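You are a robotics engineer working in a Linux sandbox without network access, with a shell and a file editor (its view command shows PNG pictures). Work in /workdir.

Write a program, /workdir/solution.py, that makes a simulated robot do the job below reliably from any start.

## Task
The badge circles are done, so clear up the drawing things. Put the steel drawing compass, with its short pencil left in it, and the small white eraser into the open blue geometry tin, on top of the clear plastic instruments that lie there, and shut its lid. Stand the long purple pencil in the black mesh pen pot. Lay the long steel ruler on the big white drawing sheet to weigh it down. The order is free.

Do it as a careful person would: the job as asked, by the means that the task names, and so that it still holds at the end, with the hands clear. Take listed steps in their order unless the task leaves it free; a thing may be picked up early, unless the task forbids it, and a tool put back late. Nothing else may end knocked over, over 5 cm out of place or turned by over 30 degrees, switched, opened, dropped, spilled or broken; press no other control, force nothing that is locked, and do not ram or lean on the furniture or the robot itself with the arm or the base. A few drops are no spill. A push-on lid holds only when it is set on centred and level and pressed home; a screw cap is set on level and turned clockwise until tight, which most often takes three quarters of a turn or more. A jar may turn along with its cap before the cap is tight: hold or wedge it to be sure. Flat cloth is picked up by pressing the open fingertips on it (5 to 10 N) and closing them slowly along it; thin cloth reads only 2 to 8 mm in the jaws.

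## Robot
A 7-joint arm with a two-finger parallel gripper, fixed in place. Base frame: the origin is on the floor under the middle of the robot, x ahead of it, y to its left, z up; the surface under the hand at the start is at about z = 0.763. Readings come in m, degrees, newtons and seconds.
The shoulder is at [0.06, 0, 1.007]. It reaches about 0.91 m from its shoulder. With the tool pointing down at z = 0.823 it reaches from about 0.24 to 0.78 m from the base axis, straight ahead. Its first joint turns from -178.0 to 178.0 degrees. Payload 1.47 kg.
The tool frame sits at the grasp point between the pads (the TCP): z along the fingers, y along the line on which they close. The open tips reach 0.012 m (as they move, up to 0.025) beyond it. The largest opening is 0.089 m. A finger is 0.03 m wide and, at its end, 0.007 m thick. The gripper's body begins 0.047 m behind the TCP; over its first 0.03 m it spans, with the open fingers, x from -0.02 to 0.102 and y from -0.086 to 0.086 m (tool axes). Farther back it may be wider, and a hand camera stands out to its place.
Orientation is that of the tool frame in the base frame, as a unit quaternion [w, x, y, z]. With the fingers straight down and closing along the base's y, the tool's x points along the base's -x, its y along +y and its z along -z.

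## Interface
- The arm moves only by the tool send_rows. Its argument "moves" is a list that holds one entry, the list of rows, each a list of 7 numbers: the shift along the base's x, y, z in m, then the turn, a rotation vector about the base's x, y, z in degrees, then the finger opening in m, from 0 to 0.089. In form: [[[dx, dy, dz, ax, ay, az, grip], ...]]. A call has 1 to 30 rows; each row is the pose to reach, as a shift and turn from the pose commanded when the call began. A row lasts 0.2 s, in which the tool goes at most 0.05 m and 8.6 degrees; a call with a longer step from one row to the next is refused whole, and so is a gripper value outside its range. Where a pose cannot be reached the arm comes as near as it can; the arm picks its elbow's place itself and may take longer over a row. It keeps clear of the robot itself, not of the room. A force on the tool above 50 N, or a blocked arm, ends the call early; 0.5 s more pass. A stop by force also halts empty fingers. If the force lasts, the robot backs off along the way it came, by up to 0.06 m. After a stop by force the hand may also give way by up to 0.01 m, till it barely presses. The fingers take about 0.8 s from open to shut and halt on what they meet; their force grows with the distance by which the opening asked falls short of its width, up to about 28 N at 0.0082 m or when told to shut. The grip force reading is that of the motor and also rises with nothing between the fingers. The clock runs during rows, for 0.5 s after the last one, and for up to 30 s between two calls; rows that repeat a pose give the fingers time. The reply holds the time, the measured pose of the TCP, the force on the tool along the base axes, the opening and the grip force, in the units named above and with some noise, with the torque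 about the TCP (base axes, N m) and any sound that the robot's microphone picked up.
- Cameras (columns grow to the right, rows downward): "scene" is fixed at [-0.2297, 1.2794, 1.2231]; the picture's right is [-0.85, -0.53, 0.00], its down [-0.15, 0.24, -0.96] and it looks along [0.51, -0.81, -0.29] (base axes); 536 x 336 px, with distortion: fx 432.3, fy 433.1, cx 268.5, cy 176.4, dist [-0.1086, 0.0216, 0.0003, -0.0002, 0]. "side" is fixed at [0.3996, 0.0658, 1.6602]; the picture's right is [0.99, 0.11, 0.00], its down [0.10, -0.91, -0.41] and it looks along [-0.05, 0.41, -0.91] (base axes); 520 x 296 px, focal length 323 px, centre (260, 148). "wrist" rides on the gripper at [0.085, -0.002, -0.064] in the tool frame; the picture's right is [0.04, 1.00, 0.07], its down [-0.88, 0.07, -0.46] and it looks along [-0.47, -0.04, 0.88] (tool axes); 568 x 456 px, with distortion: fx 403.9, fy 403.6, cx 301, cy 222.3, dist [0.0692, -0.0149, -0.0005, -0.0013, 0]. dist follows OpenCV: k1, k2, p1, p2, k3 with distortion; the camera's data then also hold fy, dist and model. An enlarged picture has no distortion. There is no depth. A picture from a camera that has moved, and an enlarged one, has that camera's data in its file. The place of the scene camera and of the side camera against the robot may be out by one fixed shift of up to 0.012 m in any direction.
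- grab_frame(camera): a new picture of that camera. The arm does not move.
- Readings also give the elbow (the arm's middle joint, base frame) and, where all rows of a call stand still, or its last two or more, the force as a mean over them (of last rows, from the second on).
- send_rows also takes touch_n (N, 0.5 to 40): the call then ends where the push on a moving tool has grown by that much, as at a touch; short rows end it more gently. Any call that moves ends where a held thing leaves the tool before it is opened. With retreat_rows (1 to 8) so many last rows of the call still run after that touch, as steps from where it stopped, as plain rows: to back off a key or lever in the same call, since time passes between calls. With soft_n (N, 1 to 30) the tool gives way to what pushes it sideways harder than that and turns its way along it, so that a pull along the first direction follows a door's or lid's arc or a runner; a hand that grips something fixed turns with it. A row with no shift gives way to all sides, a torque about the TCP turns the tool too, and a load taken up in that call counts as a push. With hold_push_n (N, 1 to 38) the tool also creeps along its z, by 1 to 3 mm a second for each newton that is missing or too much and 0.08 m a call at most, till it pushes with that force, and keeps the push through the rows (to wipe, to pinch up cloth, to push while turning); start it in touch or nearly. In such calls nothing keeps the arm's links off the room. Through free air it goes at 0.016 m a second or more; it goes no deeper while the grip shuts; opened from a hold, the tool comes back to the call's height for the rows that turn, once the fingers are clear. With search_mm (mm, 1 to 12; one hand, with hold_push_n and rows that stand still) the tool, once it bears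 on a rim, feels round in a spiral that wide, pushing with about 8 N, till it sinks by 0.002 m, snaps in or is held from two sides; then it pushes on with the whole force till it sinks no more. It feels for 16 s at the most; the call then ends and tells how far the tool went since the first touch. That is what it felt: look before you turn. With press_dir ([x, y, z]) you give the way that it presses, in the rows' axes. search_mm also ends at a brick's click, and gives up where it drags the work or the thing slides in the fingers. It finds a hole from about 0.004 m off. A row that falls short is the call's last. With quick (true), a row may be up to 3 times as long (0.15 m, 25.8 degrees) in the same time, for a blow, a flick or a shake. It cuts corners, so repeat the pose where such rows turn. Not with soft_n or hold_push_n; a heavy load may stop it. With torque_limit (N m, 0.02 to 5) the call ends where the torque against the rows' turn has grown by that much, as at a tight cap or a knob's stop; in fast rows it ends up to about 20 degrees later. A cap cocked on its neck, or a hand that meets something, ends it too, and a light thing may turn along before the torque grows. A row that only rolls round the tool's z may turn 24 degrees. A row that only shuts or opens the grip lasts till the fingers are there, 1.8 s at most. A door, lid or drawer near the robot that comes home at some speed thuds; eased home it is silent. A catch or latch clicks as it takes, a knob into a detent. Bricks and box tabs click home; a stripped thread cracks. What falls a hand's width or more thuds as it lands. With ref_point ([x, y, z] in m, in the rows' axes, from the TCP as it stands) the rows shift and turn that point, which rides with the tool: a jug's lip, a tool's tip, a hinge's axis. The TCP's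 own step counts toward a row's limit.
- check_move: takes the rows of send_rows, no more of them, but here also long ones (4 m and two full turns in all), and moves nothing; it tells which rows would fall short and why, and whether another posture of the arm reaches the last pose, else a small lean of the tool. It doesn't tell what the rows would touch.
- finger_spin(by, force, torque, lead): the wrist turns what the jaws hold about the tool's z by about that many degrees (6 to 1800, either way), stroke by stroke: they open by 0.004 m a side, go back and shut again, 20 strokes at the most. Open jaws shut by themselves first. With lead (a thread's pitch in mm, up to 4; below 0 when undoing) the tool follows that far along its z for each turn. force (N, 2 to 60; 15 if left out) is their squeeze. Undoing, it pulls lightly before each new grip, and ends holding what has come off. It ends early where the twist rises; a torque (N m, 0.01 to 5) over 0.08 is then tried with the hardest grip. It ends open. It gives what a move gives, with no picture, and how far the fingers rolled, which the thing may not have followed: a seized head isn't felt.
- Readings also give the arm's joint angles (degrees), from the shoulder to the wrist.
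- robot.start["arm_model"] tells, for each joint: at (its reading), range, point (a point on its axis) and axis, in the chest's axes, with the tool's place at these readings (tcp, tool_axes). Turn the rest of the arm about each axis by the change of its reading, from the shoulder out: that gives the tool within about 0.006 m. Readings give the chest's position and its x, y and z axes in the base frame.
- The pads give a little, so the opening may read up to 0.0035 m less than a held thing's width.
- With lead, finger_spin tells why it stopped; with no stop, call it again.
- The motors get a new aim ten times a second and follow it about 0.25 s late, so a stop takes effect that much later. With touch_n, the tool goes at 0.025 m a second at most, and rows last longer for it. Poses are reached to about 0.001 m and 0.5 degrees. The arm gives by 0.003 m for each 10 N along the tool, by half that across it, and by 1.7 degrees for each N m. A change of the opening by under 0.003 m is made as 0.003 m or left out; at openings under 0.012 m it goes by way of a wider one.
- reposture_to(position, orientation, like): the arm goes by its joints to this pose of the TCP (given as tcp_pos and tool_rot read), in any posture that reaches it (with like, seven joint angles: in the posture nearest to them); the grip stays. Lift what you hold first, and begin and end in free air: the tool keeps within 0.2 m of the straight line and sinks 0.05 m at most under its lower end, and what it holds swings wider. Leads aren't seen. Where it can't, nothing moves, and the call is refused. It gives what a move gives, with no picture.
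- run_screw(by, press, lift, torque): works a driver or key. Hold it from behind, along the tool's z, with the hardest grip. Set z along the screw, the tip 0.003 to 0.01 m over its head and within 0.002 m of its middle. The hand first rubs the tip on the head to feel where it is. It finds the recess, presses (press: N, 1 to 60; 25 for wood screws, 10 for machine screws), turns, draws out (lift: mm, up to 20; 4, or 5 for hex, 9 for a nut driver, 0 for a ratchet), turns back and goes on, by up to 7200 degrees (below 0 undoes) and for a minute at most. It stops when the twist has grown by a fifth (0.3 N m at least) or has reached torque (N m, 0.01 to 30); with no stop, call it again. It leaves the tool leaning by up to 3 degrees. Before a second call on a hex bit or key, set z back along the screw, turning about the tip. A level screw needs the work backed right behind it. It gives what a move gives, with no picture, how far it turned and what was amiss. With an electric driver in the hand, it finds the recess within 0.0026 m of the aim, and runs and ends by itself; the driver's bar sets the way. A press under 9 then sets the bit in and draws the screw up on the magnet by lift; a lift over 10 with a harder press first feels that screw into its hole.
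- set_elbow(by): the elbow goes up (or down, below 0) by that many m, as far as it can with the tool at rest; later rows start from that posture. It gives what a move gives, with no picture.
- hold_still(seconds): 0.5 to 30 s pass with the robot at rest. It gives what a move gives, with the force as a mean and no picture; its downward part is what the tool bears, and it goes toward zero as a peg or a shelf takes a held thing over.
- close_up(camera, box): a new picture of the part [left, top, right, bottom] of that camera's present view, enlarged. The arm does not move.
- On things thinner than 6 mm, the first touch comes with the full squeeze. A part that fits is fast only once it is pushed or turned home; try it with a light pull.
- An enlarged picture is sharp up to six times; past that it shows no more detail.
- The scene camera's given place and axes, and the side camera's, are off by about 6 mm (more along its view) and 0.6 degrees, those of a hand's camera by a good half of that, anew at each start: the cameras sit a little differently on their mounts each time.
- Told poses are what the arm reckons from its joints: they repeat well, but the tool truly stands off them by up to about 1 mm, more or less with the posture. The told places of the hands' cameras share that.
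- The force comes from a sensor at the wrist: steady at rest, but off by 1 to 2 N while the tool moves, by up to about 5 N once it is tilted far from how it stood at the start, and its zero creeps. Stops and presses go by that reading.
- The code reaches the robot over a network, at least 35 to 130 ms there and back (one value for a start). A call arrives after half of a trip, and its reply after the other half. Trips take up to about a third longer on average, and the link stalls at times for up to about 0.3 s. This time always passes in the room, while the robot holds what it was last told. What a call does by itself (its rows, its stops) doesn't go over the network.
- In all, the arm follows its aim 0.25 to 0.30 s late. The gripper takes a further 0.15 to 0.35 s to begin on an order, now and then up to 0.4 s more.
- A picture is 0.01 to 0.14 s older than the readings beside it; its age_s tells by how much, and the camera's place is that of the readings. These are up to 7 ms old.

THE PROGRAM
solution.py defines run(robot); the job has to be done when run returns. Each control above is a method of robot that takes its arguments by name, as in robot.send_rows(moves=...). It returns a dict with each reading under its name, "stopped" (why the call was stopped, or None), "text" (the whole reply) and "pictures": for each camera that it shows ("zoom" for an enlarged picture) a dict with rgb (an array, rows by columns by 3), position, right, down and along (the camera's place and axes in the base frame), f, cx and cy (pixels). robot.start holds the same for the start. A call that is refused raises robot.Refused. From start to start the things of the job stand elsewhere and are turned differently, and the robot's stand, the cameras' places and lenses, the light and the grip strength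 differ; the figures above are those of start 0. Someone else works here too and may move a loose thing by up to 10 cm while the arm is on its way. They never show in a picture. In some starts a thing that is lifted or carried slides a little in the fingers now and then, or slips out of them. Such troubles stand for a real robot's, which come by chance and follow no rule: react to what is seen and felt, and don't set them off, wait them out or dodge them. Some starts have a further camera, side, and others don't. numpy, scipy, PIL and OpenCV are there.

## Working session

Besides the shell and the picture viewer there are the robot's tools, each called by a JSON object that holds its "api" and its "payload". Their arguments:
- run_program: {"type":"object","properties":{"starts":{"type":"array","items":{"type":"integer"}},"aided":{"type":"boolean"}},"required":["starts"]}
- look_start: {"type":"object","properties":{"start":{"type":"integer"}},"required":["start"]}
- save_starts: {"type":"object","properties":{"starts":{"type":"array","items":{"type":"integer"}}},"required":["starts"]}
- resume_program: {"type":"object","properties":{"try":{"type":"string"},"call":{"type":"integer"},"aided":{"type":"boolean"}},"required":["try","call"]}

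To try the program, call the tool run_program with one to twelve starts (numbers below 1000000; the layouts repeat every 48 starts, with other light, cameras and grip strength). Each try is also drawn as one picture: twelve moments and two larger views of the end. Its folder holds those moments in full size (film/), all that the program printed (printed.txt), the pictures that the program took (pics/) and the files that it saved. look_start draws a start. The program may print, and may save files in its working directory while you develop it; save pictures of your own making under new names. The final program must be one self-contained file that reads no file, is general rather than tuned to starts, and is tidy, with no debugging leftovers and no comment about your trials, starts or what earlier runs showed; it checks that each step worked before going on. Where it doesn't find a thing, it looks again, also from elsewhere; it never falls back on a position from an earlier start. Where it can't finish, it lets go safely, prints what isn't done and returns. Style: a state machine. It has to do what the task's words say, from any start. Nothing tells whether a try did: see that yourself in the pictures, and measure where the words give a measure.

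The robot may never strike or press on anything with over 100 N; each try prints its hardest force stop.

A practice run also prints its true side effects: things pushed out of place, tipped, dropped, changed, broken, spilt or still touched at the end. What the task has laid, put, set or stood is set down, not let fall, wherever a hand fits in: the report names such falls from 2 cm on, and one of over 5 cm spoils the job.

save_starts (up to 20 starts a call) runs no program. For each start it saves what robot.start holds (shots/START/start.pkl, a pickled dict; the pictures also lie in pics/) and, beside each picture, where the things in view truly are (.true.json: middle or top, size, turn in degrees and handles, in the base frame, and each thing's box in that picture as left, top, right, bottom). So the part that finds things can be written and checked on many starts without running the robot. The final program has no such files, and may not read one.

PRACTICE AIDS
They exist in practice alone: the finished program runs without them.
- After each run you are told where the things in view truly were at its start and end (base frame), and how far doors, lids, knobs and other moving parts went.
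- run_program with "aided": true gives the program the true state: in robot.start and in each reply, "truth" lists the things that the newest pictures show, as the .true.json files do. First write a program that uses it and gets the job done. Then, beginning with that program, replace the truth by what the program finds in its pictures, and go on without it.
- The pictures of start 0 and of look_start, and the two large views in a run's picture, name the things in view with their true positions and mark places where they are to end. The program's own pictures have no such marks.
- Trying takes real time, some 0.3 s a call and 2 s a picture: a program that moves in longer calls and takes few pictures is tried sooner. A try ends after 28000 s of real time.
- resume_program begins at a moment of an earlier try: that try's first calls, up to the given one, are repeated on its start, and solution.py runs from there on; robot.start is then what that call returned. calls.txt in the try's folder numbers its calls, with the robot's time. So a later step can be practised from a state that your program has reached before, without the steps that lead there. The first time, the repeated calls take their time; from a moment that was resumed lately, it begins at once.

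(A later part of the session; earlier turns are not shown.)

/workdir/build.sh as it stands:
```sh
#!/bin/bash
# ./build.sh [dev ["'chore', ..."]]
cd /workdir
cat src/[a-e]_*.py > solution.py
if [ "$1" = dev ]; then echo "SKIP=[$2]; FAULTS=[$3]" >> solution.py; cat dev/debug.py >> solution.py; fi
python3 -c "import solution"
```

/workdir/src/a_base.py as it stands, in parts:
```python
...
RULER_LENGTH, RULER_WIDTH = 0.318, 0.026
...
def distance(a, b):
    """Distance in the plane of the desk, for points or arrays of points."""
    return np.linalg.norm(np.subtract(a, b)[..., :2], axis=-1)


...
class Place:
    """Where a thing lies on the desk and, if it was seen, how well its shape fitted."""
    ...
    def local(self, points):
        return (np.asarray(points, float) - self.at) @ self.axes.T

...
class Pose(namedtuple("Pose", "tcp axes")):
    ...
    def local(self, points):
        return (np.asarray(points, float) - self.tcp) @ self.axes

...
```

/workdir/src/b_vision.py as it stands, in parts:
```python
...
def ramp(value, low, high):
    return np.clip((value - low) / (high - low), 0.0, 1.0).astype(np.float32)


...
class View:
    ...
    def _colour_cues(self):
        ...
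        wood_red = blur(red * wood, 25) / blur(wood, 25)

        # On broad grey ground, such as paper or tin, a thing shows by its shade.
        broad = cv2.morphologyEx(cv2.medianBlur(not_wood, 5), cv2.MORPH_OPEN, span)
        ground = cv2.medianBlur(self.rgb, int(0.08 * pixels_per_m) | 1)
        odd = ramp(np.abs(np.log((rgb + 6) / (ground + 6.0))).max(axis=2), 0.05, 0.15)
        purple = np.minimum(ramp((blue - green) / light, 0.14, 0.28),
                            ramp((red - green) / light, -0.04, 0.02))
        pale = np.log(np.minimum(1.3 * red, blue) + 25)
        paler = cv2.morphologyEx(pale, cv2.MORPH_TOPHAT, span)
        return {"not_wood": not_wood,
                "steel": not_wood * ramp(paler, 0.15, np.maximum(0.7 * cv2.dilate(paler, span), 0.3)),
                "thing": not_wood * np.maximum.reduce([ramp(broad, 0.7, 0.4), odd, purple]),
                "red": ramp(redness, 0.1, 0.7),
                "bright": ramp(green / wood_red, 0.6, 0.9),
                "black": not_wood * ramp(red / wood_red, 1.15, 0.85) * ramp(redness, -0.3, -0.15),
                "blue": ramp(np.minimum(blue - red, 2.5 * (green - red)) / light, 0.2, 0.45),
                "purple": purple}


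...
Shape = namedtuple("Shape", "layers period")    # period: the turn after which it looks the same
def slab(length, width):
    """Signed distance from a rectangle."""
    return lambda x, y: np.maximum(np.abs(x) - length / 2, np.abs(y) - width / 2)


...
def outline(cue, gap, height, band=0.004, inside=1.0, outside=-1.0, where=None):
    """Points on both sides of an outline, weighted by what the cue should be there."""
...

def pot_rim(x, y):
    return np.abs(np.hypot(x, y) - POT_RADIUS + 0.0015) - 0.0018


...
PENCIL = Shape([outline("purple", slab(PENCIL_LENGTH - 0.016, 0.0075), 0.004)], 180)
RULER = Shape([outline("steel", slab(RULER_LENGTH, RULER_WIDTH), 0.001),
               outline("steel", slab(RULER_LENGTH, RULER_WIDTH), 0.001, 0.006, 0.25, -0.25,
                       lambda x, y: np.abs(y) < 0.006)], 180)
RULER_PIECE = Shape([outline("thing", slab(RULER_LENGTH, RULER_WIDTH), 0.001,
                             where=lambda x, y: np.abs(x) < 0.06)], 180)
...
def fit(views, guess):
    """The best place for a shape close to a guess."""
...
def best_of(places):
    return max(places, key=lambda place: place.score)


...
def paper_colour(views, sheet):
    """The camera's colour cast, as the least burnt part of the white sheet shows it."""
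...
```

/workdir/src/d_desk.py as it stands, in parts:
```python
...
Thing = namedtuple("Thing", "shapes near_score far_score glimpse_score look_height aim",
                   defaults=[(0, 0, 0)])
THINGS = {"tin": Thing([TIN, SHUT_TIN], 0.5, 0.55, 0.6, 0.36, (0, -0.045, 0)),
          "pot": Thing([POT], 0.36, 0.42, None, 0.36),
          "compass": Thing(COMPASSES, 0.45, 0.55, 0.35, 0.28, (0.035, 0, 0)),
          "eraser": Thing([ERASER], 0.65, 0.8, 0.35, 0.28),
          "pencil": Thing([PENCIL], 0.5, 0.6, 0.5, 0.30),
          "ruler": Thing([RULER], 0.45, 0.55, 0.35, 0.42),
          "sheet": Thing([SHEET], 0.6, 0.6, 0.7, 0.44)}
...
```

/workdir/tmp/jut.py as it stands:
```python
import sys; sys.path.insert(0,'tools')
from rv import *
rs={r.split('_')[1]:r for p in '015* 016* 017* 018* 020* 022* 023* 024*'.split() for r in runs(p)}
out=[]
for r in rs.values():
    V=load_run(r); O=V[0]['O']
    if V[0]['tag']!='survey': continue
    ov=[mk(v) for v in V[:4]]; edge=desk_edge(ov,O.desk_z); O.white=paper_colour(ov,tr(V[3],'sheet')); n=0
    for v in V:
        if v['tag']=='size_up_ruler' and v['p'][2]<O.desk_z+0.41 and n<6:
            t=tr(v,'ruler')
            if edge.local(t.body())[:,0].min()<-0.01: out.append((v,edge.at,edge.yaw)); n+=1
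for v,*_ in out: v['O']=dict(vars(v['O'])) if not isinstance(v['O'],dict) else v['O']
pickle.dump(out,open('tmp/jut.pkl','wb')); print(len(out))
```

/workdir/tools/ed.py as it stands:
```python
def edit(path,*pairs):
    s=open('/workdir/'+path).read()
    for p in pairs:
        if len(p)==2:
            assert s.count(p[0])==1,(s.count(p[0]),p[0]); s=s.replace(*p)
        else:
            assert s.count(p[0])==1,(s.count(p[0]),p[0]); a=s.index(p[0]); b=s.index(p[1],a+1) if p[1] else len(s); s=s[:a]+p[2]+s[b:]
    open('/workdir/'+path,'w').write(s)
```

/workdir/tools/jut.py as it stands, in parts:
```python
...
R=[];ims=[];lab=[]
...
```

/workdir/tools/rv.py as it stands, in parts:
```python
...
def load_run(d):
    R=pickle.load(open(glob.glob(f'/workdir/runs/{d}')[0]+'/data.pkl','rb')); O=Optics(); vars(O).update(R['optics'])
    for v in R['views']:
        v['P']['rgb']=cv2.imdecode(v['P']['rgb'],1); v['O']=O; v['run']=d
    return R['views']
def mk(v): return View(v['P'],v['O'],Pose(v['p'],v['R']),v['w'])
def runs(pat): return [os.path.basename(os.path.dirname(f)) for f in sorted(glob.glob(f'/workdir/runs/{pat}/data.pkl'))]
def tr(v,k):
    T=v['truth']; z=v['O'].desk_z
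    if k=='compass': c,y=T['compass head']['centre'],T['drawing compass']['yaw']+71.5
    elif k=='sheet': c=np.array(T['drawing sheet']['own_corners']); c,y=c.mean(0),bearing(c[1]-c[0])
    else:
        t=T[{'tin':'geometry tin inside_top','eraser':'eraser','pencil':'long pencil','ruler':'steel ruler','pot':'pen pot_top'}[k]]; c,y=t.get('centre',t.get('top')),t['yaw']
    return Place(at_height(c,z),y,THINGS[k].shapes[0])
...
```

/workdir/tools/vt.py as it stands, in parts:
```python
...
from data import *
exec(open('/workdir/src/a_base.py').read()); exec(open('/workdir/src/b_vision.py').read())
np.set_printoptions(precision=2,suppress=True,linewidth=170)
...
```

View /workdir/tmp/m.png

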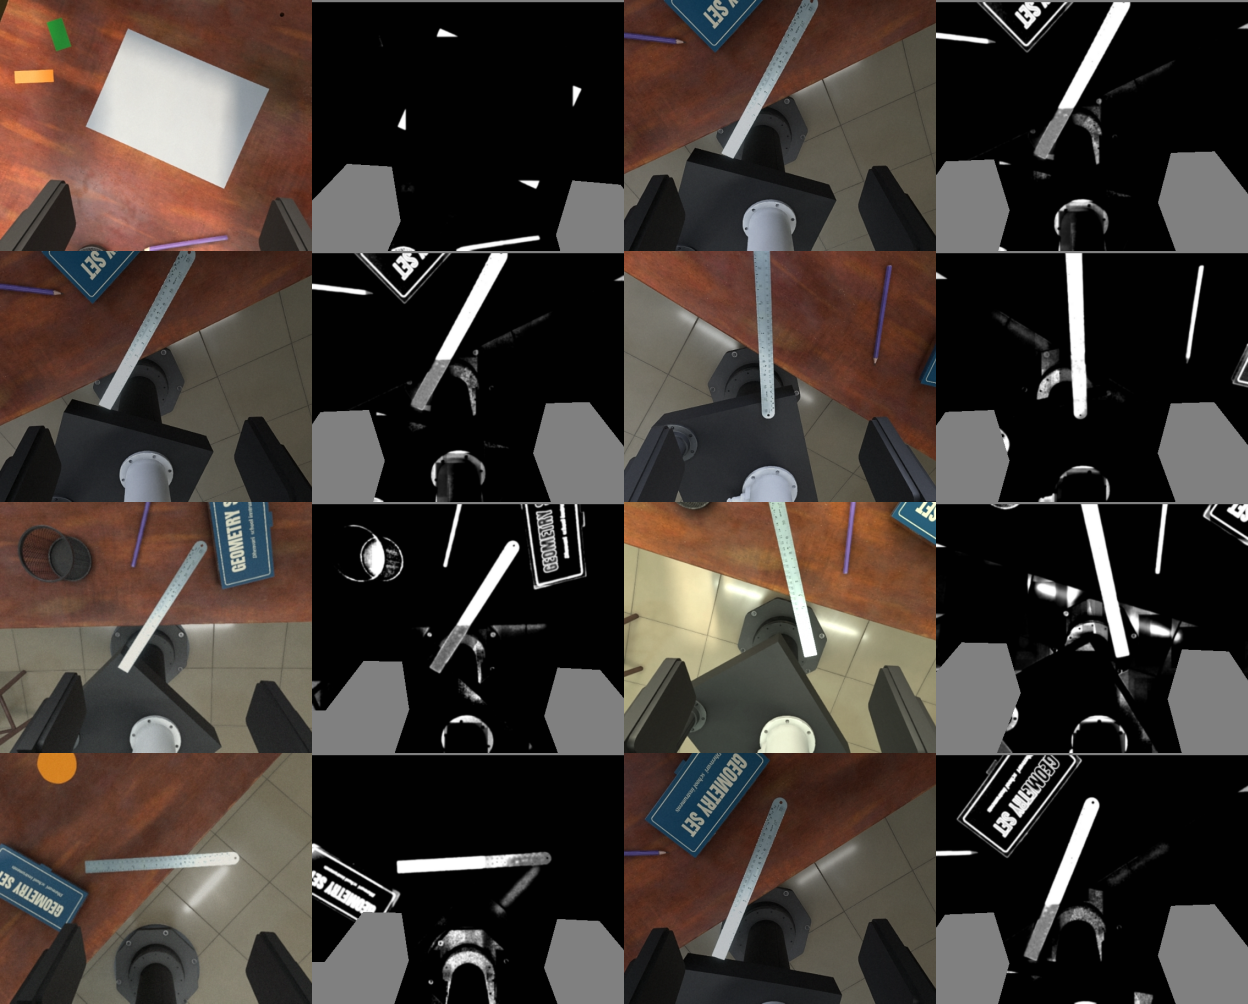

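```bash
cd /workdir && cat > tmp/e.py <<'E'
import sys; sys.path.insert(0,'tools')
from ed import edit
edit('src/b_vision.py',
("""        pale = np.log(""","""                "thing":""","""
        # Steel is paler than the wood, the tin and most of what shows beyond the desk's edge.
        paler = cv2.morphologyEx(np.log(np.minimum(1.3 * red, blue) + 25), cv2.MORPH_TOPHAT, span)
        paler = ramp(paler, 0.15, np.maximum(0.7 * cv2.dilate(paler, span), 0.3))
        return {"not_wood": not_wood,
                "steel": paler * ramp(redness, 0.4, 0.2),
"""))
E
python3 tmp/e.py; python3 tools/jut.py | head -3; time NP=2 timeout 500 python3 tools/ev.py '015* 016* 017* 018* 020* 022* 023* 024*' ruler
cat > tools/conf.py <<'E'
"""glimpse scores of confirm views: conf.py runs thing"""
import sys; sys.path.insert(0,'tools')
from rv import *
rs={r.split('_')[1]:r for p in sys.argv[1].split() for r in runs(p)}; R={}
for r in rs.values():
    V=load_run(r); O=V[0]['O']
    if V[0]['tag']!='survey': continue
    O.white=paper_colour([mk(v) for v in V[:4]],tr(V[3],'sheet'))
    for v in V:
        for k in sys.argv[2].split(','):
            if v['sub']=='confirm '+k:
                W=mk(v); K=[Place(*v['known'][k],s) for s in THINGS[k].shapes]
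                if distance(K[0].at,tr(v,k).at)>0.006: continue
                p=best_of(fit([W],q) for q in (K if k=='compass' else K[:1])); a,c,_=np.abs(K[0].local(p.at))*1000
                R.setdefault((k,v['tag']),[]).append((f"{r[9:]}:{v['n']}",p.score/max(p.seen,1e-6),p.seen,a,c))
for key,X in R.items():
    print(key,len(X),'ratio med %.2f'%np.median([x[1] for x in X]),'seen med %.2f min %.2f'%(np.median([x[2] for x in X]),min(x[2] for x in X)))
    for nm,i,s in (('ratio',1,1),('along',3,-1),('across',4,-1)): print('   ',nm,*[f"{x[i]:.2f}({x[0]})" for x in sorted(X,key=lambda x:s*x[i])[:5]])
E
python3 tools/conf.py '020* 023* 024*' ruler,tin
```

```text
med 0.81 0.9
low ['0:143 s0.07/0.07 e150.1 px-182 f0.07', '69:166 s0.68/0.81 e0.4 px-37 f0.00', '73:166 s0.69/0.79 e2.4 px-49 f0.00', '13:206 s0.71/0.84 e1.3 px-14 f0.00', '8:218 s0.72/0.85 e0.9 px-7 f0.00', '10:219 s0.73/1.00 e1.4 px38 f0.57', '69:301 s0.73/0.85 e1.3 px-9 f0.00', '3:198 s0.73/1.00 e1.5 px53 f0.52']
err ['0:143 s0.07/0.07 e150.1 px-182 f0.07', '52:230 s0.82/0.98 e2.8 px8 f0.00', '73:166 s0.69/0.79 e2.4 px-49 f0.00', '69:307 s0.73/0.86 e2.1 px-9 f0.00', '28:167 s0.74/0.89 e1.9 px0 f0.00', '50:295 s0.77/1.00 e1.8 px32 f0.50', '50:216 s0.80/1.00 e1.7 px43 f0.52', '10:182 s0.78/1.00 e1.5 px67 f0.49']
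ruler   over n62 med 0.78 low 0.59(34) 0.62(2) 0.67(68) false 0.00(0) 0.00(2) margin 0.59(34) err 2.2(28)
ruler   near n170 med 0.83 low 0.10(32:175) 0.10(32:169) 0.11(32:172) false 0.18(32:172) 0.17(32:169) margin -0.07(32:175) err 34.1(32:175)
('tin', 'make_room') 26 ratio med 0.94 seen med 1.00 min 0.78
    ratio 0.82(58:30) 0.82(69:28) 0.84(53:30) 0.87(57:30) 0.88(71:30)
    along 0.52(31:30) 0.47(68:30) 0.42(69:28) 0.41(55:29) 0.41(58:30)
    across 2.79(73:30) 1.05(65:29) 0.97(64:30) 0.92(57:30) 0.87(30:29)
('tin', 'lay_in_tin') 62 ratio med 0.96 seen med 0.37 min 0.26
    ratio 0.82(70:75) 0.82(58:88) 0.84(61:74) 0.85(29:80) 0.87(59:80)
    along 3.96(70:43) 2.26(70:75) 1.86(59:80) 1.61(53:52) 1.52(68:90)
    across 1.89(32:42) 1.63(30:51) 1.44(64:88) 1.37(65:86) 1.32(34:44)
('tin', 'shut_lid') 35 ratio med 0.94 seen med 1.00 min 0.76
    ratio 0.70(69:92) 0.75(69:99) 0.84(56:104) 0.86(58:105) 0.86(57:97)
    along 0.77(70:89) 0.77(34:95) 0.74(72:95) 0.73(73:109) 0.72(56:104)
    across 16.41(73:102) 14.88(73:109) 10.67(69:92) 10.14(69:99) 7.42(67:92)
('ruler', 'slide_ruler') 32 ratio med 0.95 seen med 0.45 min 0.19
    ratio 0.87(64:150) 0.89(69:250) 0.90(69:288) 0.93(71:147) 0.93(29:145)
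    along 9.40(59:145) 7.24(53:172) 4.88(71:147) 3.41(56:144) 2.99(69:152)
    across 0.72(65:182) 0.60(55:141) 0.60(20:147) 0.57(69:288) 0.54(54:144)
('ruler', 'pick_ruler') 30 ratio med 0.80 seen med 0.44 min 0.37
    ratio 0.39(53:189) 0.52(20:165) 0.55(65:199) 0.60(56:163) 0.61(60:163)
    along 6.35(28:171) 4.30(65:199) 1.99(73:170) 1.94(53:189) 1.90(60:163)
    across 1.16(64:166) 0.93(61:156) 0.90(30:156) 0.78(73:170) 0.68(25:163)
real	3m37.911s
user	7m6.602s
sys	0m3.033s
```

```bash
cd /workdir && cat > tmp/e.py <<'E'
import sys; sys.path.insert(0,'tools')
from ed import edit
edit('src/b_vision.py',
("RULER = Shape(","RULER_PIECE =","""RULER, RULER_ON_PAPER = ruler_shape("steel"), ruler_shape("thing")
"""),
("def pot_rim(x, y):","""def ruler_shape(cue):
    gap = slab(RULER_LENGTH, RULER_WIDTH)
    ends = outline(cue, gap, 0.001, 0.006, 0.25, -0.25, lambda x, y: np.abs(y) < 0.006)
    return Shape([outline(cue, gap, 0.001), ends], 180)


def pot_rim(x, y):"""))
edit('src/d_desk.py',("Thing([RULER], 0.45, 0.55, 0.35, 0.42)","Thing([RULER, RULER_ON_PAPER], 0.45, 0.5, 0.35, 0.42)"))
E
python3 tmp/e.py; ./build.sh dev
```

```text
(no output)
```

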